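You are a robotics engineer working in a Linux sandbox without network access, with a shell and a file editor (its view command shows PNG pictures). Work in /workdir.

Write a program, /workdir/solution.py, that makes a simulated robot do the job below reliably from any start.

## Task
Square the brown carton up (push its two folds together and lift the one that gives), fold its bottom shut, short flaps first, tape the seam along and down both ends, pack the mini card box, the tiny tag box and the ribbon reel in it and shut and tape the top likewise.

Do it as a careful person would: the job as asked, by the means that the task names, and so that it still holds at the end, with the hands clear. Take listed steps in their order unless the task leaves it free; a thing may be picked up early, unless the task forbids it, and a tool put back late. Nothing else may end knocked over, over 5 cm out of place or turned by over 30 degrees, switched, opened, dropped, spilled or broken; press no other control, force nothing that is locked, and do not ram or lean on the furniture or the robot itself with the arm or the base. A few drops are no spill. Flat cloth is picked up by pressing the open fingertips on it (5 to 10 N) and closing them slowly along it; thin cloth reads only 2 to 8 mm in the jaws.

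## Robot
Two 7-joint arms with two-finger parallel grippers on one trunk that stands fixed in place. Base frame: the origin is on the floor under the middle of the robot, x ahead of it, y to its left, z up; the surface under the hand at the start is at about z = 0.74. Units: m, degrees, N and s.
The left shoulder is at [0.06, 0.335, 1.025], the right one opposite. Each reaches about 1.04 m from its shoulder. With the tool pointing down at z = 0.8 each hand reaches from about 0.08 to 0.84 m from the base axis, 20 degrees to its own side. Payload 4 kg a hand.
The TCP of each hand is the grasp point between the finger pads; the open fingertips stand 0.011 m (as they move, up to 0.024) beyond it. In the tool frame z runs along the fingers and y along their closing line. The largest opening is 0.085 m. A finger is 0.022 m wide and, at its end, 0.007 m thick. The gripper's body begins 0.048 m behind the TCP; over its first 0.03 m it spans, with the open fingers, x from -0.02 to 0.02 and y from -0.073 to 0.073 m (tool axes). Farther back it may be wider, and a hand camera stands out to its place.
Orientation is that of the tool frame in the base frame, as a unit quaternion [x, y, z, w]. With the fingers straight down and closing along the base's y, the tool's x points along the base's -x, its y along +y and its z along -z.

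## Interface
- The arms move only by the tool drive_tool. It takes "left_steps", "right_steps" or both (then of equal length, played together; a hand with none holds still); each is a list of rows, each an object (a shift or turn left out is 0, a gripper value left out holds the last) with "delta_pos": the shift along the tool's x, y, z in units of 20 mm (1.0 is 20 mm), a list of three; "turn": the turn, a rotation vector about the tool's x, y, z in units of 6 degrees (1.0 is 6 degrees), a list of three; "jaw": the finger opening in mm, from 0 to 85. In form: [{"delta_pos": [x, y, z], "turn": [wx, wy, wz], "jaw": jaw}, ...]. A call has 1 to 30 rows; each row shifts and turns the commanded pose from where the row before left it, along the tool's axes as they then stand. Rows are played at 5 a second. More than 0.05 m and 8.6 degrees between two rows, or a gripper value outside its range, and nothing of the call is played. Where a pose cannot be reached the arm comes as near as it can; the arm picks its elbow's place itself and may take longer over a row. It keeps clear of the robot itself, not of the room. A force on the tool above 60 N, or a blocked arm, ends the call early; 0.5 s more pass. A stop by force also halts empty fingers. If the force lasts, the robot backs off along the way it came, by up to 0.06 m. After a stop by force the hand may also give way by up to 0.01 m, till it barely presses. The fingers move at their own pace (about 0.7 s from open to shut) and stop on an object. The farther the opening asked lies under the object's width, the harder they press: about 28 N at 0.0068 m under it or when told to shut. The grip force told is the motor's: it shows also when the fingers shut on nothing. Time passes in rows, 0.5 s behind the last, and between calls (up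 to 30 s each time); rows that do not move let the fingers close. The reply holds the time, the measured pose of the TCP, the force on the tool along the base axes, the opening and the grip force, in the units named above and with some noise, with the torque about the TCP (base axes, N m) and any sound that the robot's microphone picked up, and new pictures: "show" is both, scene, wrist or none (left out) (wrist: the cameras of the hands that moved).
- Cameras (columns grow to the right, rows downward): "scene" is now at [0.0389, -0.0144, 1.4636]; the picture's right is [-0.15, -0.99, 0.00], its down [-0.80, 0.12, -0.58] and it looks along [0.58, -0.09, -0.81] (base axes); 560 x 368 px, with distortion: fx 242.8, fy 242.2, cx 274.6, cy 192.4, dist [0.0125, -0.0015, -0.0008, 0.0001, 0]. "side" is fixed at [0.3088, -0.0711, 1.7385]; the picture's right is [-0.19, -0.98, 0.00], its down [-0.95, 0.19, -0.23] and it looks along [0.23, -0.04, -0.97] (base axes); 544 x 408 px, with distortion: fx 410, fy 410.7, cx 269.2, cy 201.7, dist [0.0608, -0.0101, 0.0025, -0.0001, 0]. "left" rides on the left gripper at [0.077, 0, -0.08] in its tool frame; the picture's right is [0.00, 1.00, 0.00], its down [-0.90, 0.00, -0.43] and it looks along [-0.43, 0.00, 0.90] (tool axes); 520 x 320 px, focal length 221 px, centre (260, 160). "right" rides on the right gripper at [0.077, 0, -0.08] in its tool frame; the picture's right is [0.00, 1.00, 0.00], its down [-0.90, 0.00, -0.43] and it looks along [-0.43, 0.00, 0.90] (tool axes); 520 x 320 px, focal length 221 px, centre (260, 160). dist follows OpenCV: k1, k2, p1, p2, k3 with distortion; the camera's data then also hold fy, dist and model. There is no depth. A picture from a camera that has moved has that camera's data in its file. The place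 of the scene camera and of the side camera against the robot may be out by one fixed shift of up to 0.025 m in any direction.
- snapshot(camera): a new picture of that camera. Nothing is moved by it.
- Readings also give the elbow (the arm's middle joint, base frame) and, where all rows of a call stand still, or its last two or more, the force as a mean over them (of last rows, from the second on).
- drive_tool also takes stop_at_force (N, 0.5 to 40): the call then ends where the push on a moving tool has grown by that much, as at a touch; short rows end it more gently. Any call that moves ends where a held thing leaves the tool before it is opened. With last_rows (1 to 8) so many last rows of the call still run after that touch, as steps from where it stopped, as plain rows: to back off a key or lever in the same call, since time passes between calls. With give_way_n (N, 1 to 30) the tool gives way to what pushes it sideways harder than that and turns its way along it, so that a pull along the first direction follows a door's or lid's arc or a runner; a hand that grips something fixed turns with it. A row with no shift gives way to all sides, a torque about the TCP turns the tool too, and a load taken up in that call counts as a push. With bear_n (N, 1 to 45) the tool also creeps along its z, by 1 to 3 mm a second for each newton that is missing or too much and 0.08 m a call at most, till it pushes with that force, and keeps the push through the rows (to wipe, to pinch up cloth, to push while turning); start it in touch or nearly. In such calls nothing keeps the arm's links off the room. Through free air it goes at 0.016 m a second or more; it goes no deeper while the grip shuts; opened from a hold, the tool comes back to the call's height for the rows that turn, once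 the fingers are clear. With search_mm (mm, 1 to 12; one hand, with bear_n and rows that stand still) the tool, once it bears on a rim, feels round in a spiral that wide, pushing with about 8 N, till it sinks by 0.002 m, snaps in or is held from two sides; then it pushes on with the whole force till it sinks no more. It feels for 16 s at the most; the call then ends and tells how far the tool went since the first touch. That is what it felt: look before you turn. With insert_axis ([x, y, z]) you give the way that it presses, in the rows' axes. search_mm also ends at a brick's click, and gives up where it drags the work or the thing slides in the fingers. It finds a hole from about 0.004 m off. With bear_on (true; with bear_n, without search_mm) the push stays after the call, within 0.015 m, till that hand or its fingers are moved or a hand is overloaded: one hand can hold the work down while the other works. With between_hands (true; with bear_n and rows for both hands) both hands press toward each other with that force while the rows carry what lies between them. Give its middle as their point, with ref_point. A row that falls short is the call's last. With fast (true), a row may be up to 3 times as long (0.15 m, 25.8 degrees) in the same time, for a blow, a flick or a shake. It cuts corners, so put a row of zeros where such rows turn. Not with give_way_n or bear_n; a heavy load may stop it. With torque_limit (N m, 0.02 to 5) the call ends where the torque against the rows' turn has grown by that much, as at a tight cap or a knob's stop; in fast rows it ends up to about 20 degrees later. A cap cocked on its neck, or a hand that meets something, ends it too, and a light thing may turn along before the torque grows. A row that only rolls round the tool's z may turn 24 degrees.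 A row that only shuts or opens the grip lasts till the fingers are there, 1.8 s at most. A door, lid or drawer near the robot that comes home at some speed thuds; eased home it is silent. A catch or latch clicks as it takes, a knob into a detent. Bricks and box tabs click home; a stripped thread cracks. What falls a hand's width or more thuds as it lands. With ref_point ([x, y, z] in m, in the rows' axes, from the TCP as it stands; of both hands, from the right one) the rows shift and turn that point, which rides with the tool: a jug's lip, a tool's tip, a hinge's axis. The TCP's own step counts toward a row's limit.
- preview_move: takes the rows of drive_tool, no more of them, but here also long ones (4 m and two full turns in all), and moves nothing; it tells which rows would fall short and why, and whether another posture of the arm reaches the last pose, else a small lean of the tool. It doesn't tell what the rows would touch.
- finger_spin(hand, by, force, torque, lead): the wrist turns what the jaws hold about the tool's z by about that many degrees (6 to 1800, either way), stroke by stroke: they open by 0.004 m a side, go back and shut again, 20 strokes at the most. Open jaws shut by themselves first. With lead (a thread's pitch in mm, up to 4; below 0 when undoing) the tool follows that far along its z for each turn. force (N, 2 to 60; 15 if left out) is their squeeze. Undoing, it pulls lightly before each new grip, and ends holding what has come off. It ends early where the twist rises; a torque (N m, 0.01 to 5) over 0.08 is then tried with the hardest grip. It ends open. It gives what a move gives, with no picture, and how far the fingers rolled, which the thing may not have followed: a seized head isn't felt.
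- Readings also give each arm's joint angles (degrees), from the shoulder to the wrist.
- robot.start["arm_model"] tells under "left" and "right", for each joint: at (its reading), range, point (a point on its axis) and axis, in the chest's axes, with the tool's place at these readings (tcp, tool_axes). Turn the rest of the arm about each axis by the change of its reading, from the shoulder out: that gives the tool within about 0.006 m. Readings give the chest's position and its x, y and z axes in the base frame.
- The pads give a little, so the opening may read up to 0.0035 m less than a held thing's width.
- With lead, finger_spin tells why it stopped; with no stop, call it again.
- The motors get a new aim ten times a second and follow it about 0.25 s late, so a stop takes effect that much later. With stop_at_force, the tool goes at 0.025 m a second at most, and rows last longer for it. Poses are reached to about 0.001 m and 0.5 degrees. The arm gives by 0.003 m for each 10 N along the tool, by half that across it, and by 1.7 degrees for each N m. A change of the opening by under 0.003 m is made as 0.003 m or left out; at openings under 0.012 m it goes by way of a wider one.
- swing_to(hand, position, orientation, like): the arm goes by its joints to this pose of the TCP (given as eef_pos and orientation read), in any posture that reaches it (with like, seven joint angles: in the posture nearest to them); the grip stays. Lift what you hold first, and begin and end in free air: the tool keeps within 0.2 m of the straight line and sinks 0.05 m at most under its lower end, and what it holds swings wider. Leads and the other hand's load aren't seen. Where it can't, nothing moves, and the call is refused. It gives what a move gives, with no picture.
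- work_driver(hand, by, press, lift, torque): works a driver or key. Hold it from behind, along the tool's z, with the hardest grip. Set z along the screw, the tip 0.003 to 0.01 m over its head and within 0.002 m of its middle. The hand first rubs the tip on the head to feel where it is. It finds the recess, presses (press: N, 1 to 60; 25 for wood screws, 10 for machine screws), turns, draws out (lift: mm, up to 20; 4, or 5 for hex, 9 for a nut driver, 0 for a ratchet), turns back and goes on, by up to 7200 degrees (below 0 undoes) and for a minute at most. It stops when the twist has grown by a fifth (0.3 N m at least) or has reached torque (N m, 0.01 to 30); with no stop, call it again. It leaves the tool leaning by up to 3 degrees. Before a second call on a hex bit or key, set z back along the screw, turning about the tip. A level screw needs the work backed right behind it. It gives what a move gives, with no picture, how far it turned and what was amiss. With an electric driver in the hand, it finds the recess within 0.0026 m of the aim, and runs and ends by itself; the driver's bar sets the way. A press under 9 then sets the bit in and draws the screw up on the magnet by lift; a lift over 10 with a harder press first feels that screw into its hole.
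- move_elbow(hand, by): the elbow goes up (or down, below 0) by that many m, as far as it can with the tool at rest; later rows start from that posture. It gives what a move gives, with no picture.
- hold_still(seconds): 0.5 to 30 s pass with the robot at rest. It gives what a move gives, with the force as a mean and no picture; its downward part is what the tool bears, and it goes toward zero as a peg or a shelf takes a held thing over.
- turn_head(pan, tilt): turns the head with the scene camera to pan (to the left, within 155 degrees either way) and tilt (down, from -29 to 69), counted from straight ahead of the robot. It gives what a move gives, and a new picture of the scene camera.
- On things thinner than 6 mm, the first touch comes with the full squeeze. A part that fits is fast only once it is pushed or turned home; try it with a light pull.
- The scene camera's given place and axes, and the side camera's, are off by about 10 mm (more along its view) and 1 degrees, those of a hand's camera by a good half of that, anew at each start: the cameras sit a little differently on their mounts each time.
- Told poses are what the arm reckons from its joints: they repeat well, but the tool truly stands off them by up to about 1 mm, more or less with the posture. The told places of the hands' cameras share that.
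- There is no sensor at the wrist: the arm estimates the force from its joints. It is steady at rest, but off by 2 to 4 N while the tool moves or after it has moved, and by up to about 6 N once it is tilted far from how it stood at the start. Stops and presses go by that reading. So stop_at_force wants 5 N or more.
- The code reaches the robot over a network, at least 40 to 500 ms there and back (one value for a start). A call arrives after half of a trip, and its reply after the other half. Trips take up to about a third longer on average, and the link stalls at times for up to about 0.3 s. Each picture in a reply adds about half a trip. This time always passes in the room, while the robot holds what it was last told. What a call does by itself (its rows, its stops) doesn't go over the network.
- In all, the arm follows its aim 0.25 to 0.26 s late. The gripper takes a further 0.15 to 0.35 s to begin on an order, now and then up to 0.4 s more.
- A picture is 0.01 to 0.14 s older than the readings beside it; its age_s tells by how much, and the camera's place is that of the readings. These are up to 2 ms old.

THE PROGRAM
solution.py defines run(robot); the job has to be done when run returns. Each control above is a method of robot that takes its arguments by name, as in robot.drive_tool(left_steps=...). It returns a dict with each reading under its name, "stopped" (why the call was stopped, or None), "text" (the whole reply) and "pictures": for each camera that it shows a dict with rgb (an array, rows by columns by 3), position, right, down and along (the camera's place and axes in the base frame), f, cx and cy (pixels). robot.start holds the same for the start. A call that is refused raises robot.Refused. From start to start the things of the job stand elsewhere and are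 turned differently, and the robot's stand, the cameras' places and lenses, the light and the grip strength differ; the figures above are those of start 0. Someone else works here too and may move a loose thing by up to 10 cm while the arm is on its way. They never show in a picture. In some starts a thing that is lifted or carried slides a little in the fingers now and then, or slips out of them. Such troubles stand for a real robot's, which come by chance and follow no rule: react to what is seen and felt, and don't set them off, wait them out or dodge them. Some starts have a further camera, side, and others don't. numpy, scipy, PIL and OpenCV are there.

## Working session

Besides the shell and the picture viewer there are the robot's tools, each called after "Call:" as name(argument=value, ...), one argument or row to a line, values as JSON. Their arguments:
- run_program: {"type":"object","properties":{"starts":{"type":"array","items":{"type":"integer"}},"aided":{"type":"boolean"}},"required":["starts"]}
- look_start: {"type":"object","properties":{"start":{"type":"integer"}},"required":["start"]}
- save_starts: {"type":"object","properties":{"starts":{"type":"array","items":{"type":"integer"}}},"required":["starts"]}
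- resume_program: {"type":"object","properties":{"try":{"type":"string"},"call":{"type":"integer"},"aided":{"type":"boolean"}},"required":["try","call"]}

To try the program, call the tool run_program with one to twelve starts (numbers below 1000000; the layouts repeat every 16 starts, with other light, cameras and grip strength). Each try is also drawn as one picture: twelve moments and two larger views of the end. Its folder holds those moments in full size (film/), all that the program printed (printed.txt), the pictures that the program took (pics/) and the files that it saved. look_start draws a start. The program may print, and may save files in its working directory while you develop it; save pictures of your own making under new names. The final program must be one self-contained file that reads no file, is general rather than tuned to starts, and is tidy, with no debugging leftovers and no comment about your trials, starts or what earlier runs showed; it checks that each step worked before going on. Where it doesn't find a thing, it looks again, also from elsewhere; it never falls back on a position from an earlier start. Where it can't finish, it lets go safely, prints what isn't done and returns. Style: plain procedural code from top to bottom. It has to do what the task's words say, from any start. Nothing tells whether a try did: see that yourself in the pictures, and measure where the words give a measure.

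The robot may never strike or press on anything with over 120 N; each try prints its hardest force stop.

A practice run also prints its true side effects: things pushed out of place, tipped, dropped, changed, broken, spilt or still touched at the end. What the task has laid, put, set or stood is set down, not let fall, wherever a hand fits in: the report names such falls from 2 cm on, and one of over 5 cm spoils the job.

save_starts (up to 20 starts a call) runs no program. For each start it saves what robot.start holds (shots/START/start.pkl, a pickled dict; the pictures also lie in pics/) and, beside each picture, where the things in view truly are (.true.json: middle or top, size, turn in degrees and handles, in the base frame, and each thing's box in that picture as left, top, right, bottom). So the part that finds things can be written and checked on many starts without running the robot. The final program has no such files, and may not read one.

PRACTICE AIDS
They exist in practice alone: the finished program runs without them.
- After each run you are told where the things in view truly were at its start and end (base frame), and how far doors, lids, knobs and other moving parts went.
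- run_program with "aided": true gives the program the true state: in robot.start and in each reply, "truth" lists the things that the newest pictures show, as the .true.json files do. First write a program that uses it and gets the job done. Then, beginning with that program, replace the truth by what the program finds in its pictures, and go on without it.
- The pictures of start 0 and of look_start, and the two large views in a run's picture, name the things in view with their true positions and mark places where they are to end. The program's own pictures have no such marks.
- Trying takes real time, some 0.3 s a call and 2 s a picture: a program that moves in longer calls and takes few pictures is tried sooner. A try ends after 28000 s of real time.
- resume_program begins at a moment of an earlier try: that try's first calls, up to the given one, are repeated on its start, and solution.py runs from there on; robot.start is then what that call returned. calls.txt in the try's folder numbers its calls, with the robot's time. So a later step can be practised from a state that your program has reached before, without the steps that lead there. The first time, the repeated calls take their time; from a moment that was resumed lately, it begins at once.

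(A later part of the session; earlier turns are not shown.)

```bash
cd /workdir && cat p2a.py
```

```text
# ---------------------------------------------------------------- pictures

def snapshot(camera):
    return state["robot"].snapshot(camera=camera)["pictures"][camera]


def look(*cameras):
    return [prepared(camera, snapshot(camera)) for camera in cameras]


def prepared(camera, picture, masked=True):
    """A view: the picture without its distortion, where the robot doesn't hide it, and its lines by direction."""
    lens = np.array([[picture["f"], 0, picture["cx"]], [0, picture.get("fy", picture["f"]), picture["cy"]], [0, 0, 1]])
    rgb = np.asarray(picture["rgb"], np.uint8)
    maps = cv2.initUndistortRectifyMap(lens, vec(*picture.get("dist", (0,) * 5)), None, lens, rgb.shape[1::-1], cv2.CV_32F)
    view = {"camera": camera, "rgb": cv2.remap(rgb, *maps, cv2.INTER_CUBIC, borderMode=cv2.BORDER_REPLICATE),
            "lens": lens, "position": vec(*picture["position"]),
            "axes": Rotation.from_matrix(np.array([picture[name] for name in ("right", "down", "along")]).T).as_matrix()}
    hidden = np.pad(np.zeros(rgb.shape[:2], np.uint8)[2:-2, 2:-2], 2, constant_values=1)
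    position, axes = camera_pose(view)
    for centre, radius in robot_balls() if masked else ():
        if (centre - position) @ axes[:, 2] > radius + 0.01:
            rim = centre + radius * np.array([axes @ heading(angle) for angle in range(0, 360, 30)])
            cv2.fillConvexPoly(hidden, project(view, rim).clip(-2000, 2000).round().astype(np.int32), 1)
    view["open"] = cv2.dilate(hidden, np.ones((3, 3))) == 0
    view["lines"], view["crests"] = (maps * view["open"] for maps in line_maps(view["rgb"]))
    return view


def balls_along(rods):
    return np.array([(*centre, radius) for a, b, radius in rods
                     for centre in np.linspace(a, b, 2 + int(2 * np.linalg.norm(np.subtract(b, a)) / radius))])


@functools.cache
def own_balls(opening):
    """Balls (x, y, z, radius) in the tool's axes that cover a hand: its body, wrist, camera and fingers."""
    half, tip = opening / 2000, tip_length(opening)
    rods = [((0, 0, -0.085), (0, 0, -0.15), 0.042), ((0, 0, -0.15), (0, 0, -0.31), 0.05),
            ((0.085, 0, -0.11), (-0.04, 0, -0.11), 0.028)]
    for side in (-1, 1):
        pad, knuckle = side * (half + 0.006), side * (0.5 * half + 0.034)
        rods += [((0, pad, tip - 0.008), (0, pad, tip - 0.04), 0.013),
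                 ((0, pad, tip - 0.045), (0, knuckle, -0.06), 0.018), ((0, knuckle, -0.06), (0, 0, -0.09), 0.022)]
    return balls_along(rods)


def hand_balls(position, axes, opening=30):
    balls = own_balls(round(opening))
    return np.c_[position + balls[:, :3] @ axes.T, balls[:, 3]]


def robot_balls():
    balls = []
    for hand in HANDS:
        joints = forward(hand, reading(hand, "joint angles"))[2]
        balls += [*hand_balls(*measured(hand), gap(hand)), *balls_along([(joints[1], joints[3], 0.06), (joints[3], joints[5], 0.056)])]
    return [(ball[:3], ball[3]) for ball in balls]


def line_maps(rgb):
    """For each of DIRECTIONS normals: how clearly a step or a thin line runs through each pixel (0 to 1), and how
    much better than by chance an edge laid there meets the crest of one."""
    shades = np.log(rgb.astype(np.float32) + 12) @ np.float32([[0.33, 1.2, 0.5], [0.33, -1.2, 0.5], [0.33, 0, -1.0]])
    y, x = np.mgrid[-8:9, -8:9]
    energies, peaks = [], []
    for angle in np.arange(DIRECTIONS) * 180 / DIRECTIONS:
        across, along = (x * cos(angle) + y * sin(angle)) / 1.1, (y * cos(angle) - x * sin(angle)) / 3.0
        bell = np.exp(-(across ** 2 + along ** 2) / 2)
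        bell /= bell.sum()
        ridge = bell * (across ** 2 - (bell * across ** 2).sum())
        step, line = (cv2.filter2D(shades, -1, kernel) for kernel in (bell * across, 0.75 * ridge))
        energies.append(np.sqrt((step ** 2 + line ** 2).sum(axis=2)))
        peaks.append(energies[-1] >= cv2.dilate(energies[-1], np.uint8((abs(across) < 2.1) & (abs(along) < 0.19))))
    energies = np.array(energies)
    lines = energies / (energies + 0.02 + 2 * np.median(energies))
    crests = [cv2.GaussianBlur(cv2.dilate(crest, np.ones((3, 3))), (0, 0), 1)
              for crest in lines * peaks * (energies > 0.75 * energies.max(axis=0))]
    return lines, np.array([crest - cv2.GaussianBlur(crest, (0, 0), 8) for crest in crests])


def camera_pose(view, mounts=None):
    """Where a camera truly is: the error of its mount is a shift and a turn about the fingers' place in its view."""
    mount = {**state["mounts"], **(mounts or {})}[view["camera"]]
    pivot, axes = vec(0, 0.038, 0.098), view["axes"] @ Rotation.from_rotvec(mount[3:]).as_matrix()
    return view["position"] + view["axes"] @ (mount[:3] + pivot) - axes @ pivot, axes


def project(view, points, mounts=None):
    position, axes = camera_pose(view, mounts)
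    local = (points - position) @ axes
    return local[..., :2] / np.maximum(local[..., 2:], 0.005) * view["lens"].diagonal()[:2] + view["lens"][:2, 2]


def unproject(view, pixels, z):
    """The points at a height that some pixels show."""
    position, axes = camera_pose(view)
    flat = (np.asarray(pixels) - view["lens"][:2, 2]) / view["lens"].diagonal()[:2]
    rays = flat @ axes[:, :2].T + axes[:, 2]
    return position + rays * (z - position[2]) / np.minimum(rays[..., 2:], -0.05)


def pixel_index(view, pixels):
    """Rows and columns of the nearest pixels; those outside the picture fall on its border."""
    height, width = view["open"].shape
    return (pixels[..., 1] + 0.5).clip(0, height - 1).astype(int), (pixels[..., 0] + 0.5).clip(0, width - 1).astype(int)


# ---------------------------------------------------------------- shapes
# A shape is a list of convex prisms, each an array of its two end faces' corners.

def prism(outline, thickness):
    return np.array([outline, outline + thickness])


def block(low, high):
    outline = np.array([(low[0], low[1], 0), (high[0], low[1], 0), (high[0], high[1], 0), (low[0], high[1], 0)])
    return prism(outline + low[2] * UP, (high[2] - low[2]) * UP)


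def drum(centre, radius, low, high):
    return prism(at_height(centre, low) + radius * np.array([heading(angle) for angle in range(0, 360, 15)]), (high - low) * UP)


def placed(shape, position, axes):
    return [part @ axes.T + position for part in shape]


def rim_height(box):
    return TABLE + HEIGHT + (FLAP + 0.0005 if box["stand"] == "inverted" else 0.0025)


def box_frame(box):
    """The middle of the upper rim, the way along the seam toward the robot, and the way to the robot's right."""
    return at_height(box["centre"], rim_height(box)), heading(box["yaw"]), heading(box["yaw"] + 90)


def carton_pose(box):
    """The middle of the walls, and axes with z toward the flaps that are being worked on."""
    if box["stand"] == "lying":
        return (at_height(box["centre"], TABLE + CARD + WIDTH / 2 * sin(box["angle"])), yawed(box["yaw"]) @ about((1, 0, 0), 90))
    return at_height(box["centre"], rim_height(box) - HEIGHT / 2), yawed(box["yaw"])


def carton_shape(box):
    """The four walls, and the upper and lower flaps; these come in the order near, far, left, right."""
    long, short = vec(LENGTH, 0, 0), WIDTH * heading(box["angle"])
    lower = 90 if box["stand"] == "upright" else 0
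    shape = []
    for middle, side, sunk, folded in zip((long / 2, -long / 2, -short / 2, short / 2), (short, -short, long, -long),
                                          (CARD, CARD, 0, 0), box.get("flaps", (0, 0, 0, 0))):
        outward, top = np.cross(unit(side), UP), (HEIGHT / 2 - sunk) * UP
        shape.append(prism(middle + np.array([-side / 2 - top, side / 2 - top, side / 2 + top, top - side / 2]), CARD * outward))
        half = side / 2 - SLOT * unit(side)
        for up, angle in ((UP, folded), (-UP, lower)):
            tip = FLAP * (up * cos(angle) - outward * sin(angle))
            shape.append(prism(middle + top * up[2] + np.array([-half, half, half + tip, tip - half]),
                               CARD * (outward * cos(angle) + up * sin(angle))))
    return placed(shape, *carton_pose(box))


@functools.cache
def own_shape(name):
    """In its own axes: the gun (roll, hub, knob, handle, side plate), the reel (flanges, label), or a box and its lid."""
    if name == GUN:
        plate = [(-0.039, -0.032), (0.141, -0.053), (0.146, -0.048), (0.067, 0.022), (-0.039, 0.022)]
        return [drum(GUN_ROLL, 0.054, -0.024, 0.025), drum(GUN_ROLL, 0.037, -0.0243, 0.0253),
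                drum(GUN_ROLL, 0.0136, 0.025, 0.029), block((-0.152, -0.027, -0.015), (-0.023, -0.006, 0.015)),
                prism(np.array([at_height(corner, -0.029) for corner in plate]), 0.0024 * UP)]
    x, y, z = vec(*ITEMS[name]) / 2
    if name == REEL:
        return [drum((0, 0), radius, top - 0.001, top) for radius, top in ((x, 0.001 - z), (x, z), (0.02, z + 0.0003))]
    return [block((-x, -y, low), (x, y, high)) for low, high in ((-z, z - 0.012), (z - 0.012, z))]


def thing_pose(thing):
    """The middle and the axes of a thing that rests on the table."""
    roll, pitch = thing["rest"]
    axes = yawed(thing["yaw"]) @ pitched(pitch) @ about((1, 0, 0), roll)
    return at_height(thing["centre"], TABLE - (corners_of(own_shape(thing["name"])) @ axes[2]).min()), axes


def thing_shape(thing):
    return placed(own_shape(thing["name"]), *thing_pose(thing))


def lies_flat(thing):
    return not np.any(thing["rest"])


def faces_of(part):
    """The outward normals of a prism's sides and of its two ends, and a point of each."""
    sides = np.cross(np.roll(part[0], -1, axis=0) - part[0], part[1, 0] - part[0, 0])
    end = np.cross(part[0, 1] - part[0, 0], part[0, 2] - part[0, 1])
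    normals, points = np.vstack([sides, end, end]), np.vstack([part[0], part[:, 0]])
    outward = np.sign(((points - part.mean(axis=(0, 1))) * normals).sum(axis=1))
    return normals * (outward / np.linalg.norm(normals, axis=1))[:, None], points


def in_sight(shape, points, eye):
    """Which of the points no prism hides from the eye."""
    seen = np.ones(len(points), bool)
    for part in shape:
        normals, on_face = faces_of(part)
        height = ((eye - on_face) * normals).sum(axis=1) + 0.0003
        descent = (eye - points) @ normals.T
        crossing = height / np.where(descent == 0, 1e-9, descent)
        seen &= np.where(descent > 0, crossing, 0).max(axis=1) >= np.where(descent > 0, 1, crossing).min(axis=1).clip(max=1)
    return seen


def visible_edges(shape, view, spacing=5):
    """Points on the edges that a view shows, some pixels apart: each edge's two corners and the share between them.

    Of a sheet of card only the outline counts.
    """
    eye, ends, first = camera_pose(view)[0], [], 0
    for part in shape:
        count = part.shape[1]
        normals, on_face = faces_of(part)
        facing = ((eye - on_face) * normals).sum(axis=1) > 0
        thick = np.linalg.norm(part[1, 0] - part[0, 0]) > 1.1 * CARD
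        for i in range(count):
            following = (i + 1) % count
            edges = ((i, following, count), (count + i, count + following, count + 1), (following, count + following, following))
            ends += [(first + a, first + b) for a, b, face in edges
                     if facing[i] != facing[face] or (thick and facing[i] and normals[i] @ normals[face] < 0.9)]
        first += 2 * count
    corners, ends = corners_of(shape), np.array(ends)
    lengths = np.linalg.norm(np.diff(project(view, corners)[ends], axis=1)[:, 0], axis=1).clip(max=600)
    marks = np.arange(spacing / 2, lengths.sum(), spacing)
    edge = np.searchsorted(lengths.cumsum(), marks)
    ends, shares = ends[edge], 1 - (lengths.cumsum()[edge] - marks) / lengths[edge]
    seen = in_sight(shape, on_edges(corners, ends, shares), eye)
    return ends[seen], shares[seen]


def corners_of(shape):
    return np.vstack([part.reshape(-1, 3) for part in shape])


def on_edges(corners, ends, shares):
    return corners[..., ends[:, 0], :] * (1 - shares[:, None]) + corners[..., ends[:, 1], :] * shares[:, None]


def edge_pixels(view, corners, ends, shares, mounts=None):
    """Where points on edges lie in a picture, the edges' normals there, and the line maps that go with these."""
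    pixels = project(view, on_edges(corners, ends, shares), mounts)
    run = project(view, on_edges(corners, ends, shares + 0.02), mounts) - pixels
    angle = np.arctan2(run[..., 0], -run[..., 1])
    return pixels, np.stack([np.cos(angle), np.sin(angle)], -1), np.round(angle / np.pi * DIRECTIONS).astype(int) % DIRECTIONS


# ---------------------------------------------------------------- fitting shapes to pictures

def evidence(shape, views, mounts=None):
    """The sum of line strengths along a shape's visible edges, and at how many points they were taken."""
    total, count = 0.0, 0
    for view in views:
        pixels, _, directions = edge_pixels(view, corners_of(shape), *visible_edges(shape, view), mounts)
        index = pixel_index(view, pixels)
        total, count = total + view["crests"][(directions, *index)].sum(), count + view["open"][index].sum()
    return total, count


def search(shape_of, guess, views, reach_around, yaws, keep=3):
    """The places on a grid round a guess at which a shape's edges meet the most lines."""
    steps = np.arange(-round(reach_around / 0.004), round(reach_around / 0.004) + 1) * 0.004
    shifts = np.array([(x, y, 0) for x in steps for y in steps])
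    scores = np.zeros((len(yaws), len(shifts)))
    for score, yaw in zip(scores, yaws):
        shape = shape_of({**guess, "yaw": yaw})
        for view in views:
            ends, shares = visible_edges(shape, view)
            stride = 1 + len(ends) // 130
            ends, shares = ends[::stride], shares[::stride]
            directions = edge_pixels(view, corners_of(shape), ends, shares)[2]
            pixels = project(view, on_edges(corners_of(shape), ends, shares) + shifts[:, None])
            score += stride * view["crests"][(directions, *pixel_index(view, pixels))].sum(axis=1)
    found = []
    for _ in range(keep):
        turn, place = np.unravel_index(scores.argmax(), scores.shape)
        found.append({**guess, "centre": guess["centre"] + shifts[place], "yaw": yaws[turn]})
        scores[np.ix_(np.abs(wrapped(np.array(yaws) - yaws[turn])) < 8, np.abs(shifts - shifts[place]).max(axis=1) < 0.014)] = -9
    return found


def nearest_lines(view, pixels, normals, directions, spread):
    """How far along the normals the best line near each pixel lies, and how much it counts."""
    offsets = np.arange(-2 * spread - 1, 2 * spread + 1.1, 0.5)
    height, width = view["open"].shape
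    probes = (pixels[:, None] + offsets[:, None] * normals[:, None]).clip(0, (width - 1, height - 1)).astype(np.float32)
    strength = cv2.remap(view["lines"].reshape(-1, width), probes[..., 0],
                         probes[..., 1] + np.float32(height * directions[:, None]), cv2.INTER_LINEAR)
    before, here, after = strength[:, :-2], strength[:, 1:-1], strength[:, 2:]
    peaks = here ** 2 * (here > before) * (here >= after) * np.exp(-(offsets[1:-1] / spread) ** 2 / 2)
    best = (np.arange(len(pixels)), peaks.argmax(axis=1))
    fraction = (before - after)[best] / np.minimum((before - 2 * here + after)[best], -1e-6) / 2
    return offsets[1:-1][best[1]] + 0.5 * fraction.clip(-1, 1), peaks[best] * view["open"][pixel_index(view, pixels)]


def fit(shape_of, guess, leeway, views, spreads=(4, 3, 2, 1.5, 1.5)):
    """Draws a shape's edges onto the lines of the views, by the entries that leeway names and within about that much.

    An entry named after a camera is the error of its mount.
    """
    sizes = [np.size(guess[name]) for name in leeway]
    scales = np.hstack([np.resize(leeway[name], size) for name, size in zip(leeway, sizes)])

    def changed(change):
        parts = np.split(change * scales, np.cumsum(sizes)[:-1])
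        return {**guess, **{name: guess[name] + part.reshape(np.shape(guess[name])) for name, part in zip(leeway, parts)}}

    change, nudges = np.zeros(len(scales)), 0.01 * np.eye(len(scales))
    for spread in spreads:
        thing, others = changed(change), [changed(change + nudge) for nudge in nudges]
        shape, other_corners = shape_of(thing), [corners_of(shape_of(other)) for other in others]
        matrix, pull = np.eye(len(scales)), -change
        for view in views:
            edges = visible_edges(shape, view)
            if len(edges[0]) == 0:
                continue
            pixels, normals, directions = edge_pixels(view, corners_of(shape), *edges, thing)
            offsets, weights = nearest_lines(view, pixels, normals, directions, spread)
            slopes = np.array([((project(view, on_edges(corners, *edges), other) - pixels) * normals).sum(axis=1)
                               for corners, other in zip(other_corners, others)]) / 0.01
            matrix += (slopes * weights) @ slopes.T
            pull += 1.3 * (slopes * weights) @ offsets
        change += np.linalg.solve(matrix, pull)
    return changed(change)


def support(shape, views):
    """How well the views bear a shape out: about 0.3 where it stands, half that or less elsewhere."""
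    total, count = evidence(shape, views)
    return total / (count + 30)


def best_of(shape_of, things, views):
    """The thing whose edges the views bear out best; an edge where they show none counts against it."""
    return max(things, key=lambda thing: np.dot(evidence(shape_of(thing), views), (1, -0.1)))


# ---------------------------------------------------------------- colours

def tints_at(view, points):
    """Brightness and colour ratios at an array of points; NaN where the view doesn't show them."""
    pixels = project(view, points).clip(-9, 9999).astype(np.float32)
    rgb = cv2.remap(cv2.GaussianBlur(view["rgb"], (0, 0), 0.6), pixels, None, cv2.INTER_LINEAR)
    tints = np.log(rgb + 4.0) @ np.array([[1 / 3, 1, 0], [1 / 3, -1, 1], [1 / 3, 0, -1]])
    return np.where(view["open"][pixel_index(view, pixels)][..., None], tints, np.nan)


def wood_tint(views):
    """The tint of the table, which is the most of what is bright in front of the robot."""
    ahead = (abs(GRID[..., 0] - 0.52) < 0.18) & (abs(GRID[..., 1] + 0.25) < 0.35)
    tints = np.vstack([tints_at(view, GRID)[ahead] for view in views])
    low, high = np.nanpercentile(tints[:, 0], (55, 90))
    return np.median(tints[(tints[:, 0] >= low) & (tints[:, 0] <= high)], axis=0)


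def coloured(views, colour, points, unseen=0.0):
    """For each point, the share of the views that show a colour there."""
    low, high = COLOURS[colour]
    tints = np.array([tints_at(view, points) - state["wood"][view["camera"]] for view in views])
    seen, matching = np.isfinite(tints[..., 0]).sum(axis=0), ((tints > low) & (tints < high)).all(axis=-1).sum(axis=0)
    return np.where(seen > 0, matching / seen.clip(1), unseen)


def table_top(view):
    """The cells of the table: those behind the two straight edges at which its bright top ends."""
    def edge(shade):
        steps = np.nan_to_num(shade[3:] - shade[:-3])
        steps = np.median(steps, axis=1) + steps.mean(axis=1)
        return steps.max(), steps.argmax() + 1.5

    tops = []
    for yaw in np.arange(-15, 15.1, 1.5):
        shade = (tints_at(view, GRID @ yawed(yaw).T)[..., 0] - state["wood"][view["camera"]][0]).clip(-0.7, 0)
        near_step, near = edge(shade[:, (abs(GRID[0, :, 1] + 0.2) < 0.3)])
        left_step, left = edge(shade[int(near):int(near) + 80, ::-1].T)
        x, y, _ = np.moveaxis(GRID @ yawed(yaw) - GRID[0, -1], -1, 0) / CELL
        tops.append((near_step + left_step, (x > near) & (-y > left)))
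    return max(tops, key=lambda top: top[0])[1]


def map_table(view):
    """Notes for each cell how far it lies within the table's edges and off the large white things that stand on it."""
    top, taken = np.uint8(table_top(view)), np.zeros(GRID.shape[:2], np.uint8)
    white = cv2.morphologyEx(np.uint8(coloured([view], "white", GRID)), cv2.MORPH_OPEN, np.ones((3, 3)))
    for outline in cv2.findContours(white * top, cv2.RETR_EXTERNAL, cv2.CHAIN_APPROX_SIMPLE)[0]:
        if cv2.contourArea(outline) * CELL ** 2 > 0.004:
            cv2.fillConvexPoly(taken, cv2.convexHull(outline), 1)
    inside, outside = (cv2.distanceTransform(np.uint8(mask), cv2.DIST_L2, 5) for mask in (top > taken, top <= taken))
    state["room"] = CELL * (inside - outside)


def table_room(point):
    cell = np.round((point - GRID[0, 0])[:2] / CELL).astype(int).clip(0, np.subtract(GRID.shape[:2], 1))
    return state["room"][tuple(cell)]
```

```bash
cd /workdir && cat p2b.py && cat devlog.py && cat m7.py
```

```text
def patches(name):
    """How a thing looks from above: its height and its patches (colour, weight, outline), later ones over earlier."""
    def oblong(length, width, middle=(0, 0, 0)):
        return block(vec(-length, -width, 0) / 2, vec(length, width, 0) / 2)[0] + middle

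    def disc(radius, middle=(0, 0, 0)):
        return drum(middle, radius, 0, 0)[0]

    if name == CARTON:
        length, width = LENGTH + WIDTH, HEIGHT + 2 * FLAP
        return 0.008, [("card", -0.7, oblong(length + 0.05, width + 0.05)), ("card", 1, oblong(length, width))]
    if name == GUN:
        return 0.044, [("red", 0.35, oblong(0.128, 0.02, (-0.088, -0.017, 0))), ("orange", 0.3, disc(0.054, GUN_ROLL)),
                       ("red", 0.35, disc(0.037, GUN_ROLL))]
    length, width, height = ITEMS[name]
    if name == REEL:
        return height, [("yellow", -2, disc(0.06)), ("white", 0.3, disc(0.027)), ("yellow", 0.8, disc(0.017))]
    colour = "teal" if name == "mini card box" else "crimson"
    return height, [(colour, -0.7, oblong(length + 0.03, width + 0.03)), (colour, 1, oblong(length, width))]


def spot(name, views, cells):
    """On which of some cells a thing's colours are matched best, and how well (up to 1)."""
    height, parts = patches(name)
    maps = {colour: np.float32(coloured(views, colour, GRID + height * UP, 0.15)) for colour, _, _ in parts}
    half = int(max(np.linalg.norm(outline, axis=1).max() for _, _, outline in parts) / CELL) + 1
    found = []
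    for yaw in range(0, {GUN: 360, REEL: 1}.get(name, 180), 6):
        stencil = np.zeros((2 * half + 1,) * 2, np.uint8)
        for index, (_, _, outline) in enumerate(parts, 1):
            cv2.fillConvexPoly(stencil, np.int32(((outline @ yawed(yaw).T)[:, 1::-1] / CELL + half) * 16), index, shift=4)
        match = cells * sum(weight * cv2.filter2D(maps[colour], -1, (stencil == index) / (stencil == index).sum(),
                                                  borderType=cv2.BORDER_CONSTANT)
                            for index, (colour, weight, _) in enumerate(parts, 1))
        found.append({"name": name, "centre": at_height(GRID.reshape(-1, 3)[match.argmax()], 0), "yaw": yaw,
                      "rest": (0, 0), "match": match.max()})
    return max(found, key=lambda thing: thing["match"])


def spot_fallen_gun(views, cells):
    """For each rest of a fallen gun: where its handle and its roll meet their colours best, and how well (up to 1)."""
    marks = {"red": np.linspace((-0.147, -0.017, 0), (-0.045, -0.017, 0), 7),
             "orange": GUN_ROLL + 0.047 * np.array([heading(angle) for angle in range(15, 180, 30)])}
    layers = {colour: np.float32([coloured(views, colour, GRID + z * UP, 0.15) for z in np.arange(15) * 4 * CELL])
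              for colour in marks}

    def best_place(rest, yaw):
        gun = {"name": GUN, "centre": np.zeros(3), "yaw": yaw, "rest": rest}
        (position, axes), match = thing_pose(gun), 0
        for colour, points in marks.items():
            for x, y, z in np.round((points @ axes.T + position - TABLE * UP) / CELL).astype(int):
                match = match + np.roll(layers[colour][(z + 2) // 4], (-x, -y), (0, 1))
        match = cv2.GaussianBlur(match, (0, 0), 1) * cells / 13
        return {**gun, "centre": at_height(GRID.reshape(-1, 3)[match.argmax()], 0), "match": match.max()}

    return [max((best_place(rest, yaw) for yaw in range(0, 360, 5)), key=lambda gun: gun["match"]) for rest in RESTS[GUN]]


def shows_tape(box, view):
    """Whether a band runs along the seam and down the near end that is redder than the card, or brighter where it glints."""
    rim, along, across = box_frame(box)
    seam = rim + CARD * UP + np.outer(np.linspace(-0.08, 0.08, 9), along)
    end = rim + (LENGTH / 2 + CARD) * along - np.outer((0.01, 0.017, 0.024), UP)
    for stations in (seam, end):
        glow = tints_at(view, stations[:, None] + np.outer((-0.048, 0.048, -0.007, 0.007), across)) @ (1.3, 1, 1)
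        if (glow[:, 2:].min(axis=1) - np.fmin(*glow[:, :2].T) > 0.13).sum() < len(stations) - 1:
            return False
    return True


# ---------------------------------------------------------------- finding the things

def under(box):
    """The cells on which the standing carton stands."""
    return (np.abs((GRID - box["centre"]) @ yawed(box["yaw"]))[..., :2] < (LENGTH / 2, WIDTH / 2)).all(axis=2)


def free_cells(name):
    """Where on the table to look for a thing: not in the carton, and the things to pack lie apart from the gun."""
    cells = (state["room"] > -0.01) & ~under(state["box"])
    if name != GUN and GUN in state["things"]:
        cells &= np.linalg.norm((GRID - state["things"][GUN]["centre"])[..., :2], axis=2) > 0.15
    return cells


def sharpened(rough, views, turn):
    """A thing fitted to the lines near a rough guess, whose yaw may be out by some turn."""
    leeway = {"centre": (0.005, 0.005, 0), "yaw": 4, "rest": 0 if lies_flat(rough) else 6}
    starts = search(thing_shape, rough, views, 0.024, rough["yaw"] + np.arange(-turn, turn + 1, 3), 2)
    return best_of(thing_shape, [fit(thing_shape, start, leeway, views) for start in [rough] + starts], views)


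def locate_thing(name, views):
    """The gun or one of the things to pack as the views show it on the table, or None."""
    rough = spot(name, views, free_cells(name))
    thing = sharpened(rough, views, 15 * (name != REEL))
    if name in state["lifted"] and support(thing_shape(thing), views) < 0.27:
        fallen = ([sharpened(guess, views, 15) for guess in spot_fallen_gun(views, free_cells(name))] if name == GUN
                  else [sharpened({**rough, "rest": rest}, views, 90) for rest in RESTS[name]])
        thing = best_of(thing_shape, [thing] + fallen, views)
    clear = support(thing_shape(thing), views)
    if thing["match"] < (0.3 if clear > 0.26 else 0.45) or clear < (0.2 if name == GUN else 0.14):
        return None
    state["things"][name] = thing
    return thing


def look_at(place, hand, distance):
    """The hand camera's view of a place on the table, if the arm gets there."""
    pose = viewpoint(hand, at_height(place, TABLE + 0.03), distance)
    if best_posture(hand, [pose])[0] < 0:
        return []
    reach(hand, [pose])
    return look(hand)


def find_thing(name):
    """Looks for a thing where it was last seen, then where the scene camera shows it, then all over the table."""
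    hand, distance, sides = ("right", 0.29, (-0.55, -0.3, -0.05)) if name == GUN else ("left", 0.22, (0.1, -0.1, -0.3))
    if name in state["things"]:
        place = state["things"][name]["centre"]
        views = look_at(place, hand, distance)
        thing = views and locate_thing(name, views)
        if thing and lies_flat(thing) and np.linalg.norm(thing["centre"] - place) < 0.06:
            return thing
    for either in HANDS:
        park(either)
    scenes = look("scene")
    guesses = [spot(name, scenes, free_cells(name))] + (spot_fallen_gun(scenes, free_cells(name)) if name == GUN else [])
    likeliest = max(guesses, key=lambda guess: guess["match"])["centre"]
    for place in (likeliest, *itertools.product((0.42, 0.62), sides)):
        thing = locate_thing(name, scenes + look_at(place, hand, distance))
        if thing:
            return thing
    raise Trouble(f"the {name} is nowhere to be seen")


def look_again(thing, hand):
    """A last look from just above a thing; raises Trouble if it no longer lies as it did."""
    views = look(hand)
    seen = fit(thing_shape, thing, {"centre": (0.004, 0.004, 0), "yaw": 3 * (thing["name"] != REEL)}, views, (6, 4, 3, 2))
    if support(thing_shape(seen), views) < 0.16 or not same_place(seen, thing, 0.005, 5):
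        raise Trouble(f"the {thing['name']} has been moved")


def contents(box, views):
    """The things that any of the views shows in the open carton."""
    return [name for name in ITEMS if any(spot(name, [view], under(box))["match"] > 0.35 for view in views)]


def gun_in_hand():
    """How the gun sits in the right hand (the TCP and the tool's axes, in the gun's axes), or None."""
    tcp, tool = measured("right")
    views = [prepared("right", snapshot("right"), masked=False)]

    def gun_to_tool(hold):
        return Rotation.from_rotvec(hold["turn"], degrees=True).as_matrix().T @ yawed(180) @ DOWN

    def shape_of(hold):
        axes = tool @ gun_to_tool(hold).T
        return placed(own_shape(GUN), tcp - axes @ hold["grip"], axes)

    starts = [{"grip": GUN_GRIP + (slid, 0, -0.003), "turn": vec(0, GUN_SLANT + sunk, 0)}
              for slid in (-0.024, -0.016, -0.008, 0, 0.008) for sunk in (-12, 0, 12)]
    leeway = {"grip": (0.006, 0.0007, 0.004), "turn": (1, 6, 1.5)}
    hold = best_of(shape_of, [fit(shape_of, start, leeway, views, (14, 10, 7, 5, 3)) for start in starts], views)
    hold = fit(shape_of, hold, leeway, views, (3, 2, 2))
    if support(shape_of(hold), views) > 0.25:
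        return {"grip": hold["grip"], "tool": gun_to_tool(hold), "slant": hold["turn"][1]}


# ---------------------------------------------------------------- finding the carton

def locate_box(guess, views):
    """The carton as the views show it within a hand's length of a guess; flaps that are taken to be shut stay so."""
    leeway = {"centre": (0.005, 0.005, 0), "yaw": 3, "angle": 0.1 if guess["angle"] < 8 else 2}
    if guess["stand"] != "lying" and min(guess["flaps"]) < 90:
        leeway["flaps"] = 3
    starts = [guess] + search(carton_shape, guess, views, 0.112, guess["yaw"] + np.arange(-36, 37, 4))
    box = best_of(carton_shape, [fit(carton_shape, start, leeway, views, (4, 3, 2)) for start in starts], views)
    for flap in (2, 3, 0, 1) if "flaps" in leeway else ():
        if flap >= 2 or max(box["flaps"][2:]) < 25:
            others = [{**box, "flaps": np.where(np.arange(4) == flap, angle, box["flaps"])} for angle in range(-45, 106, 5)]
            box = best_of(carton_shape, [box] + others, views)
    return fit(carton_shape, box, leeway, views, (3, 2, 1.5, 1.5))


def other_states(box):
    """How else the carton may stand after a step that was meant to leave it like this."""
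    if box["stand"] == "lying":
        tube = {**box, "stand": "inverted", "angle": 87, "flaps": (0, 0, 0, 0)}
        return [{**box, "angle": angle} for angle in (2, 25, 45, 65, 87)] + [tube]
    shut = [{**box, "flaps": (90, 90, angle, angle)} for angle in (52, 90)]
    if box["stand"] == "inverted":
        return shut + [{**box, "stand": stand, "flaps": (0, 0, 0, 0)} for stand in ("lying", "upright")]
    return shut + [{**box, "stand": "inverted", "flaps": (90, 90, 90, 90)}]


def box_viewpoint(hand, box):
    height = {"lying": 0.07 * sin(box["angle"]), "inverted": 0.125, "upright": 0.08}[box["stand"]]
    target = at_height(box["centre"], TABLE + height)
    if hand == "right":
        return viewpoint(hand, target, 0.24)
    axes = hand_axes(heading(-75), heading(105), 36)
    return target + axes @ (0.03, 0, -0.27), axes, 85


def other_places(box):
    """Where else the carton may stand after a step that was broken off."""
    centres = [box["centre"]] + ([state["place"][0]] if "place" in state else [])
    return [{**guess, "centre": centre, "yaw": guess["yaw"] + turn}
            for guess in [box] + other_states(box) for centre in centres for turn in (-50, 50)]


def find_box(expected):
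    """Looks where the carton is and how it stands: with the scene camera and the left one, then with the right one."""
    for hand, other in (HANDS, HANDS[::-1]):
        if hand in state["loads"]:
            break
        if other not in state["loads"]:
            park(other)
        reach(hand, [box_viewpoint(hand, expected)])
        views = look("scene", hand)
        box = locate_box(expected, views)
        for guesses, enough in ((other_states, 0.23), (other_places, 0.18)):
            if support(carton_shape(box), views) < enough:
                box = best_of(carton_shape, [box] + [locate_box(guess, views) for guess in guesses(expected)], views)
        if support(carton_shape(box), views) > 0.18:
            box["taped"] = box["stand"] != "lying" and min(box["flaps"][2:]) > 45 and shows_tape(box, views[0])
            if box["taped"]:
                box["flaps"] = (90, 90, 90, 90)
            box["contents"] = contents(box, views) if box["stand"] == "upright" else []
            state["box"] = box
            return box
    raise Trouble("the carton can't be made out")


def glance(box, *hands):
    """The carton as the cameras show it from where they are; raises Trouble if it has clearly been moved."""
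    views, leeway = look("scene", *hands), {"centre": (0.002, 0.002, 0), "yaw": 1}
    starts = [box] + search(carton_shape, box, views, 0.112, box["yaw"] + np.arange(-36, 37, 6), 1)
    here, there = (fit(carton_shape, start, leeway, views) for start in starts)
    moved = evidence(carton_shape(there), views)[0] > 1.4 * evidence(carton_shape(here), views)[0] + 15
    if moved and not same_place(there, box, 0.012, 6):
        raise Trouble("the carton has been moved")
    return there if moved else here


# ---------------------------------------------------------------- the first look

def pads_shape(_):
    """The pads of the open fingers, in the tool's axes."""
    outline = np.array([(-0.011, 0, -0.0264), (0.011, 0, -0.0264), (0.011, 0, 0.0063), (0.007, 0, 0.011),
                        (-0.007, 0, 0.011), (-0.011, 0, 0.0063)])
    return [prism(outline + (0, side * 0.0426, 0), vec(0, side * 0.0056, 0)) for side in (-1, 1)]


def views_round(centre):
    """Three views of a place by each hand's camera, and the same views of its own fingers, in the tool's axes."""
    views, of_fingers = [], {hand: [] for hand in HANDS}
    for hand in HANDS:
        for turn in (-120, 0, 120):
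            reach(hand, [viewpoint(hand, at_height(centre, TABLE), 0.29, turn)])
            picture, (tcp, tool) = snapshot(hand), measured(hand)
            views.append(prepared(hand, picture))
            view = prepared(hand, picture, masked=False)
            of_fingers[hand].append({**view, "position": (view["position"] - tcp) @ tool, "axes": tool.T @ view["axes"]})
        park(hand)
    return views, of_fingers


def fit_pads(hand, views):
    """Shifts a hand camera's mount till the pads stand where it shows them."""
    starts = [{hand: state["mounts"][hand] + (x, 0, z, 0, 0, 0)}
              for x, z in ((0, 0), (-0.002, -0.004), (-0.002, 0.004), (0.002, -0.004), (0.002, 0.004))]
    fits = [fit(pads_shape, start, {hand: (0.002, 0.002, 0.002, 0, 0, 0.002)}, views, (5, 4, 3, 2, 1.5)) for start in starts]
    state["mounts"].update(max(fits, key=lambda mounts: evidence(pads_shape(mounts), views, mounts)[0]))


def calibrate(rough, scenes, views, of_fingers):
    """Fits the flat carton and the errors of the cameras' mounts to the views, and returns the carton."""
    def fit_all(flat, hand_leeway, spreads):
        leeway = {"centre": (0.02, 0.02, 0), "yaw": 5, "left": hand_leeway, "right": hand_leeway,
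                  "scene": (0.015, 0.015, 0.02, 0.02, 0.02, 0.02)}
        flat = fit(carton_shape, {**flat, **state["mounts"]}, leeway, scenes + views, spreads)
        state["mounts"] = {camera: flat.pop(camera) for camera in state["mounts"]}
        return flat

    guess = {"stand": "lying", "centre": rough["centre"], "angle": 2}
    yaws = wrapped(rough["yaw"] + np.r_[-9:10:3, 171:190:3])
    starts = search(carton_shape, guess, views, 0.072, yaws, 4)
    flat = best_of(carton_shape, [fit(carton_shape, start, {"centre": (0.005, 0.005, 0), "yaw": 3}, views) for start in starts], views)
    seen, = search(carton_shape, {**flat, "centre": rough["centre"]}, scenes, 0.02, [flat["yaw"]], 1)
    state["mounts"]["scene"][:3] = (flat["centre"] - seen["centre"]) @ scenes[0]["axes"]
    flat = fit_all(flat, (0.002, 0.002, 0.003, 0.002, 0.002, 0), (6, 5, 4, 3, 2, 1.5))
    for _ in range(2):
        for hand in HANDS:
            fit_pads(hand, of_fingers[hand])
        flat = fit_all(flat, (0, 0, 0, 0.005, 0.005, 0), (2, 1.5, 1.5))
    return flat


def survey():
    """Maps the table and finds the flat carton, whose edges also tell how the cameras truly sit, and the other things."""
    for pan, tilt in ((-12, 54), (-12, 54), (-22, 58), (-4, 50)):
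        state["mounts"] = {camera: np.zeros(6) for camera in ("scene", *HANDS)}
        for hand in HANDS:
            park(hand)
        scenes = [prepared("scene", note(state["robot"].turn_head(pan=pan, tilt=tilt))["pictures"]["scene"])]
        state["wood"] = {"scene": wood_tint(scenes)}
        map_table(scenes[0])
        rough = spot(CARTON, scenes, (state["room"] > 0.06) & (GRID[..., 0] < 0.75))
        views, of_fingers = views_round(rough["centre"])
        scenes += look("scene")
        flat = state["box"] = calibrate(rough, scenes, views, of_fingers)
        if min(support(carton_shape(flat), [view]) for view in scenes + views) > 0.12:
            break
    else:
        raise Trouble("the flat carton can't be made out")
    state["wood"].update({hand: wood_tint([view for view in views if view["camera"] == hand]) for hand in HANDS})
    map_table(scenes[-1])
    for name in (GUN, *ITEMS):
        locate_thing(name, scenes[-1:] + views[1::3]) or find_thing(name)


# ================= dev: logging
import sys, pickle, time, traceback
np.set_printoptions(precision=4, suppress=True, linewidth=200)
_log = open('log.txt', 'w'); TRUTH = {}; DUMP = []
_print = print
def print(*a):
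    if not str(a[0]).startswith(('>>', ' #')): _print(*a); a = ('>> !!! #%d' % state.get('calls', 0), *a)
    _log.write(' '.join(str(x) for x in a) + '\n'); _log.flush()
def _where():
    f = sys._getframe(2); names = []
    while f:
        if f.f_code.co_name in globals() and f.f_code.co_name not in ('go', 'move', 'move_both', 'run', '_run', 'shut_and_tape', 'note', 'persist', 'approach', 'square_carton', 'pack_things', 'fold_flaps', 'tape_seam', 'square'): names.append('%s:%d' % (f.f_code.co_name, f.f_lineno))
        f = f.f_back
    return '.'.join(n.split(':')[0] for n in names[:0:-1]) + '.' + (names[0] if names else '')
_note = note
def note(reply):
    for t in reply.get('truth') or []: TRUTH[t['name']] = t
    state['calls'] = state.get('calls', 0) + 1
    return _note(reply)
_go = go
def go(ways, **kw):
    try: return _go(ways, **kw)
    finally:
        r = state['readings']
        for h, w in ways.items():
            p, R = measured(h)
            print(' #%d t%.0f' % (state['calls'], r['time']), _where(), h[0], p.round(3), 'e', ((p - w[-1][0]) * 1000).round().astype(int), '%.1f' % angle_between(R, w[-1][1]), 'F', reading(h, 'force').round().astype(int), 'T', reading(h, 'ft_torque').round(1), 'g%.1f' % gap(h), 'q', reading(h, 'joint angles').round().astype(int))
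        if r['stopped']: print('>> STOPPED', r['stopped'])
        for l in r['text'].split('\n'):
            if 'short' in l or 'sound' in l or 'heard' in l: print(' # TEXT', l[:300])
_swing = swing
def swing(hand, pose, posture):
    _swing(hand, pose, posture); print(' #%d swing' % state['calls'], _where(), hand, posture.round(), reading(hand, 'joint angles').round())
def dump(tag, pics, **extra):
    with open('dump.pkl', 'ab') as f:
        pickle.dump({'tag': tag, 'call': state['calls'], 'pics': {c: {**{k: v for k, v in p.items() if k != 'rgb'}, 'png': cv2.imencode('.png', np.asarray(p['rgb']))[1].tobytes()} for c, p in pics.items()},
        'truth': dict(TRUTH), 'hands': {h: (*measured(h), gap(h)) for h in HANDS}, 'joints': {h: reading(h, 'joint angles') for h in HANDS}, 'where': _where(), **extra}, f)
PICS = {}
def snapshot(camera):
    r = state['robot'].snapshot(camera=camera); state['calls'] += 1
    for t in r.get('truth') or []: TRUTH[t['name']] = t; SEEN.append(t)
    PICS[camera] = r['pictures'][camera]; return PICS[camera]
SEEN = []
def flush(tag, **extra):
    dump(tag, dict(PICS), **extra); PICS.clear()
def save_state(): pickle.dump({k: v for k, v in state.items() if k not in ('robot', 'readings')}, open('state_%d.pkl' % state['calls'], 'wb'))
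def true_box(box):
    c = dict(TRUTH['brown carton']); i = TRUTH['brown carton inside']
    if box.get('stand', 'lying') == 'lying' and abs(i['top'][2] - .811) < .002:
        c.update(yaw=i['yaw'], centre=vec(*i['top']) + .04 * heading(i['yaw'] + 90) - .069 * UP)
    X = heading(c['yaw']); Y = np.cross(UP, X)
    d = vec(*TRUTH['brown carton inside']['top']) - c['centre']
    roll = wrapped(np.degrees(np.arctan2(d @ UP, d @ Y) - np.arctan2(0.069, -0.04)))
    for t in SEEN[-60:]:
        if t['name'][13:] in ('left wall', 'right wall'): state['th'] = t['now']
        if t['name'][13:] == 'back wall': state['th'] = 180 - t['now']
    th = state.get('th', 2)
    centre = c['centre'] + yawed(c['yaw']) @ about((1, 0, 0), roll) @ vec(0.0675 * cos(th), 0, 0.00175 + 0.0675 * sin(th))
    stand = 'lying' if abs(roll) < 45 else 'inverted' if -135 < roll < 0 else 'upright' if 0 < roll < 135 else 'back'
    yaw = c['yaw'] if stand == 'lying' else box['yaw'] + wrapped(c['yaw'] - box['yaw'], 180)
    return {**box, 'stand': stand, 'centre': at_height(centre, 0), 'yaw': yaw, 'angle': 180 - th if stand == 'upright' else th, 'z': centre[2], 'roll': roll}
def true_flaps():
    return ' '.join('%s=%.0f' % (''.join(w[0] for w in n.split()[2:4]), t['now']) for n, t in sorted(TRUTH.items()) if 'flap' in n and abs(t['now']) > 1.5)
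def true_thing(n):
    t = TRUTH[n]; return {'centre': at_height(t['centre'], 0), 'yaw': t['yaw']}
def true_held():
    from scipy.optimize import least_squares
    g = TRUTH['red tape gun']; p, R = measured('right')
    c = vec(*g['centre']); hd = vec(*g['handles'][0]); R0 = R @ (yawed(180) @ DOWN).T
    def res(x):
        G = R0 @ Rotation.from_rotvec(x).as_matrix()
        return np.r_[(G @ vec(-0.0928, -0.017, 0) - (hd - c)) / 0.0005, (np.degrees(np.arccos(G[2, 2])) - g['tilt']) / 0.4, x[0] / 0.03, x[2] / 0.03,
            wrapped(np.degrees(np.arctan2(G[1, 0], G[0, 0])) - g['yaw']) / 0.4 * np.hypot(G[0, 0], G[1, 0])]
    s = least_squares(res, np.zeros(3)); G = R0 @ Rotation.from_rotvec(s.x).as_matrix()
    return {'droop': np.degrees(s.x[1]), 'tcp': G.T @ (p - c) - GUN_ROLLER, 'tool': G.T @ R, 'rot': np.degrees(s.x), 'roller': c + G @ GUN_ROLLER}
def things_line():
    return ' | '.join('%s %s y%.0f t%.0f' % (n.split()[1], TRUTH[n]['centre'], TRUTH[n]['yaw'], TRUTH[n].get('tilt', 0)) for n in (*ITEMS, 'red tape gun') if n in TRUTH)
def mm(v): return (np.asarray(v)[:2] * 1000).round().astype(int)
def safe(f):
    try: return f()
    except Exception as e: return '?' if TRUTH else ''
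SUP = []
_support = support
def support(*a): SUP.append(_support(*a)); return SUP[-1]
_views_round = views_round
def views_round(c):
    global snapshot
    real = snapshot
    def shoot(cam): p = real(cam); flush('calib'); return p
    snapshot = shoot
    try: return _views_round(c)
    finally: snapshot = real
_calibrate = calibrate
def calibrate(rough, scenes, views, of):
    flat = _calibrate(rough, scenes, views, of); flush('survey')
    print('>> calib m%.2f' % rough['match'], flat['centre'][:2].round(3), 'y%.1f' % flat['yaw'], 'sup', np.array([_support(carton_shape(flat), [v]) for v in scenes + views]).round(2), 'pads', np.array([_support(pads_shape(0), of[h]) for h in HANDS]).round(2),
          safe(lambda: ('e', mm(flat['centre'] - true_box(flat)['centre']))))
    return flat
_find_box = find_box
def find_box(expected):
    n = len(SUP)
    try: b = _find_box(expected)
    except Trouble: flush('box', expect=expected, stay=False); print('>> box lost', np.round(SUP[n:], 2)); raise
    t = safe(lambda: true_box(b)); flush('box', expect=expected, found=b, true=t, stay=False)
    try: print('>> #%d t%.0f box' % (state['calls'], state['readings']['time']), b['stand'][:3], b['centre'][:2].round(3), 'y%.0f a%.0f' % (b['yaw'], b['angle']), np.round(b.get('flaps', ())).astype(int), 'TAPED' * bool(b['taped']), ''.join(n[0] for n in b['contents']), 's%.2f' % SUP[-1], '(s0 %.2f)' % SUP[n] if SUP[n] < .23 else '',
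          'd', mm(b['centre'] - expected['centre']), '%.0f' % (b['yaw'] - expected['yaw']), safe(lambda: '| e %s %.0f %.0f %s %s' % (mm(b['centre'] - t['centre']), b['yaw'] - t['yaw'], b['angle'] - t['angle'], t['stand'] if t['stand'] != b['stand'] else '', true_flaps())))
    except Exception as e: print('>> logfail', repr(e))
    return b
_glance = glance; _evidence = evidence
def glance(box, *hands):
    global evidence
    E = []
    def evidence(*a): E.append(_evidence(*a)); return E[-1]
    b = None
    try: b = _glance(box, *hands); return b
    finally:
        evidence = _evidence; flush('glance', expect=box, found=b)
        try: print('>> glance', _where().split('.')[0], 'here %.0f/%d there %.0f/%d' % (*E[1], *E[0]), 'MOVED' if b is None else 'd %s %.1f' % (mm(b['centre'] - box['centre']), b['yaw'] - box['yaw']), safe(lambda: 'e %s' % mm(b['centre'] - true_box(b)['centre'])))
        except Exception as e: print('>> logfail', repr(e))
_locate_thing = locate_thing
def locate_thing(name, views):
    t = _locate_thing(name, views); tn = 'red tape gun' if name == GUN else name
    if PICS: flush('gun' if name == GUN else 'item', name=name, found=t)
    try: print('>> #%d' % state['calls'], name, 's%.2f' % SUP[-1], t and 'm%.2f %s y%.0f r%s' % (t['match'], t['centre'][:2].round(3), t['yaw'], np.round(t['rest'])), safe(lambda: 'e %s %.0f' % (mm(t['centre'] - true_thing(tn)['centre']), wrapped(t['yaw'] - TRUTH[tn]['yaw'], 180) * (name != REEL))))
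    except Exception as e: print('>> logfail', repr(e))
    return t
_look_again = look_again
def look_again(thing, hand):
    try: _look_again(thing, hand)
    finally: flush('again', thing=thing); print('>> again s%.2f' % SUP[-1])
_gun_in_hand = gun_in_hand
def gun_in_hand():
    h = _gun_in_hand(); t = safe(true_held); flush('held', found=h, true=t); p, R = measured('right')
    try: print('>> #%d held s%.2f' % (state['calls'], SUP[-1]), h and '%s %.0f' % ((h['grip'] * 1000).round(), h['slant']), safe(lambda: 'e %s' % (1000 * (p - R @ h['tool'].T @ (h['grip'] - GUN_ROLLER) - t['roller'])).round()))
    except Exception as e: print('>> logfail', repr(e))
    return h
_push_at = push_at
def push_at(*a): f = _push_at(*a); print('>> press %.1f' % f); return f
_persist = persist
def persist(step, done, *details):
    print('>> == #%d t%.0f' % (state['calls'], state['readings']['time']), step.__name__, *details); save_state(); _persist(step, done, *details)
_run = run
def run(robot):
    for t in robot.start.get('truth') or []: TRUTH[t['name']] = t
    t0 = time.time()
    try: _run(robot)
    except Exception: print('ERROR', traceback.format_exc())
    print('>> END real %.0f s' % (time.time() - t0), safe(things_line), safe(true_flaps))
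import sys
args=sys.argv[1:]; sys.argv=sys.argv[:1]
src=open('mock.py').read().split("if __name__")[0]; exec(src)
def case(a):
    global T,INFO,S
    s,dx,dy,dyaw=a; S=s; T=layout(s); INFO=[]; state.clear()
    r=Robot(pickle.load(open(f'shots/{s}/start.pkl','rb')))
    state.update(robot=r,readings=dict(r.start),sounds='',loads={},things={},lifted=set()); load_arms(r.start); state['aim']={h:measured(h) for h in HANDS}
    state['room']=np.ones(GRID.shape[:2]); state['things']={n:thing(n) for n in (*ITEMS,GUN)}
    out=[]
    for stand in ('inverted','upright'):
        c,y=PL[s]; c=vec(*c,0)+dx*heading(y)+dy*heading(y+90)
        box=state['box']={'stand':stand,'centre':c,'yaw':y+dyaw,'angle':88,'flaps':(90,90,50,50)}; state['place']=(c,y+dyaw)
        for h in HANDS: park(h)
        reach('left',[box_viewpoint('left',box)]); r.low.clear(); state.pop('gun home',None)
        try: tape_seam(box)
        except Trouble as e: out.append(str(e))
        out.append('%d(q%d)'%r.low.get('lay_tape:r',(99,0)))
    return '%s %s'%(a,' '.join(out))
PL={9:((.49,-.21),204),6:((.50,-.21),204),7:((.45,-.12),216),10:((.428,-.138),212)}
if __name__=='__main__':
    A=[(s,dx,dy,dyaw) for s in PL for dx,dy in ((0,0),(.018,0),(-.018,0),(0,.018),(0,-.018)) for dyaw in (-6,-3,0,3,6)]
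    R=Pool(2).map(case,A)
    for i in range(0,len(R),5): _print(A[i][:3],' | '.join(x.split(') ',1)[1] for x in R[i:i+5]))
```

```bash
cd /workdir && cat lg.sh && ls runs | tail -5 && ls runs/053* | head -20
```

```text
#!/bin/bash
# lg.sh N regex [run]: tail of a run's log, shortened
d=${3:+/workdir/runs/$3/}; d=${d:-$(ls -d /workdir/runs/*/ | tail -1)}
grep -E "${2:->>|Trouble|Error}" ${d}log.txt | tail -${1:-20} | sed -E 's/stage\.//; s/\.reach:[0-9]*/>/; s/ q \[.*//; s/  +/ /g; s/\[ /[/g; s/>> TEXT //' | cut -c1-170
053_start5
053_start6
053_start7
053_start8
053_start9
runs/053_start0:
calls.txt
dump.pkl
film
film.png
log.txt
pics
printed.txt
solution.py
state_149.pkl
state_163.pkl
state_175.pkl
state_195.pkl
state_255.pkl
state_262.pkl
state_269.pkl
state_28.pkl
state_310.pkl
state_332.pkl
state_352.pkl
```

```bash
cd /workdir && for s in 2 15 0 4; do echo "-- $s"; grep -E '>> ==|>> #[0-9]+ t[0-9]+ box' runs/053_start$s/log.txt | sed -E 's/  +/ /g; s/\[ /[/g; s/\|.*//' | cut -c1-110 | awk '/==/{n=$5; next}{print n, $5,$6,$7,$8,$9}' | uniq | tr '\n' ';' ; echo; done
```

```text
-- 2
square lyi [0.403 -0.176] y-102 a90;stand_up inv [0.484 -0.184] y275 a89;put_in_place inv [0.487 -0.184] y208 a89;fold_flaps inv [0.488 -0.173] y205 a89;fold_flaps inv [0.488 -0.172] y205 a89;fold_flaps inv [0.489 -0.172] y205 a90;tape_seam inv [0.493 -0.17 ] y205;turn_over upr [0.483 -0.186] y207 a90;spread_long_flaps upr [0.482 -0.184] y206 a90;pack upr [0.482 -0.185] y206 a90;pack upr [0.482 -0.185] y207 a90;pack upr [0.484 -0.177] y206 a90;fold_flaps upr [0.486 -0.178] y208 a90;fold_flaps upr [0.486 -0.179] y208 a90;tape_seam upr [0.487 -0.178] y208 a91;
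-- 15
square lyi [0.456 -0.208] y-103 a2;square lyi [0.447 -0.257] y-103 a92;stand_up inv [0.489 -0.211] y275 a89;put_in_place inv [0.491 -0.213] y205 a89;fold_flaps inv [0.489 -0.202] y202 a88;fold_flaps inv [0.488 -0.2 ] y202;tape_seam inv [0.49 -0.201] y203 a88;turn_over upr [0.49 -0.213] y204 a91;spread_long_flaps upr [0.488 -0.209] y204 a92;pack upr [0.488 -0.21 ] y204;pack upr [0.492 -0.202] y204 a92;fold_flaps upr [0.494 -0.205] y206 a92;fold_flaps upr [0.494 -0.203] y206 a91;fold_flaps upr [0.494 -0.202] y206 a91;tape_seam upr [0.492 -0.204] y206 a92;
-- 0
square lyi [0.498 -0.195] y-83 a92;stand_up inv [0.491 -0.212] y275 a88;put_in_place inv [0.492 -0.213] y204 a89;fold_flaps inv [0.49 -0.204] y202 a88;fold_flaps inv [0.49 -0.202] y202 a87;fold_flaps inv [0.49 -0.203] y202 a87;tape_seam inv [0.489 -0.199] y204 a87;tape_seam inv [0.49 -0.2 ] y205;return_gun inv [0.493 -0.198] y206 a87;turn_over upr [0.492 -0.212] y204 a92;spread_long_flaps upr [0.492 -0.21 ] y204;pack upr [0.492 -0.21 ] y204;pack upr [0.494 -0.203] y204 a93;
-- 4
square lyi [0.498 -0.205] y-90 a2;square lyi [0.501 -0.257] y-90 a92;stand_up inv [0.491 -0.21 ] y275;put_in_place inv [0.492 -0.212] y204 a88;fold_flaps inv [0.494 -0.199] y201 a88;fold_flaps inv [0.492 -0.196] y201 a89;fold_flaps inv [0.492 -0.194] y201 a89;tape_seam inv [0.493 -0.194] y201 a89;tape_seam inv [0.483 -0.197] y195 a90;tape_seam inv [0.489 -0.208] y204 a90;tape_seam inv [0.489 -0.211] y204 a90;turn_over upr [0.491 -0.212] y203 a90;spread_long_flaps upr [0.49 -0.21] y203 a90;pack upr [0.49 -0.21] y203 a90;pack upr [0.49 -0.211] y203 a90;pack upr [0.497 -0.201] y202 a90;
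```

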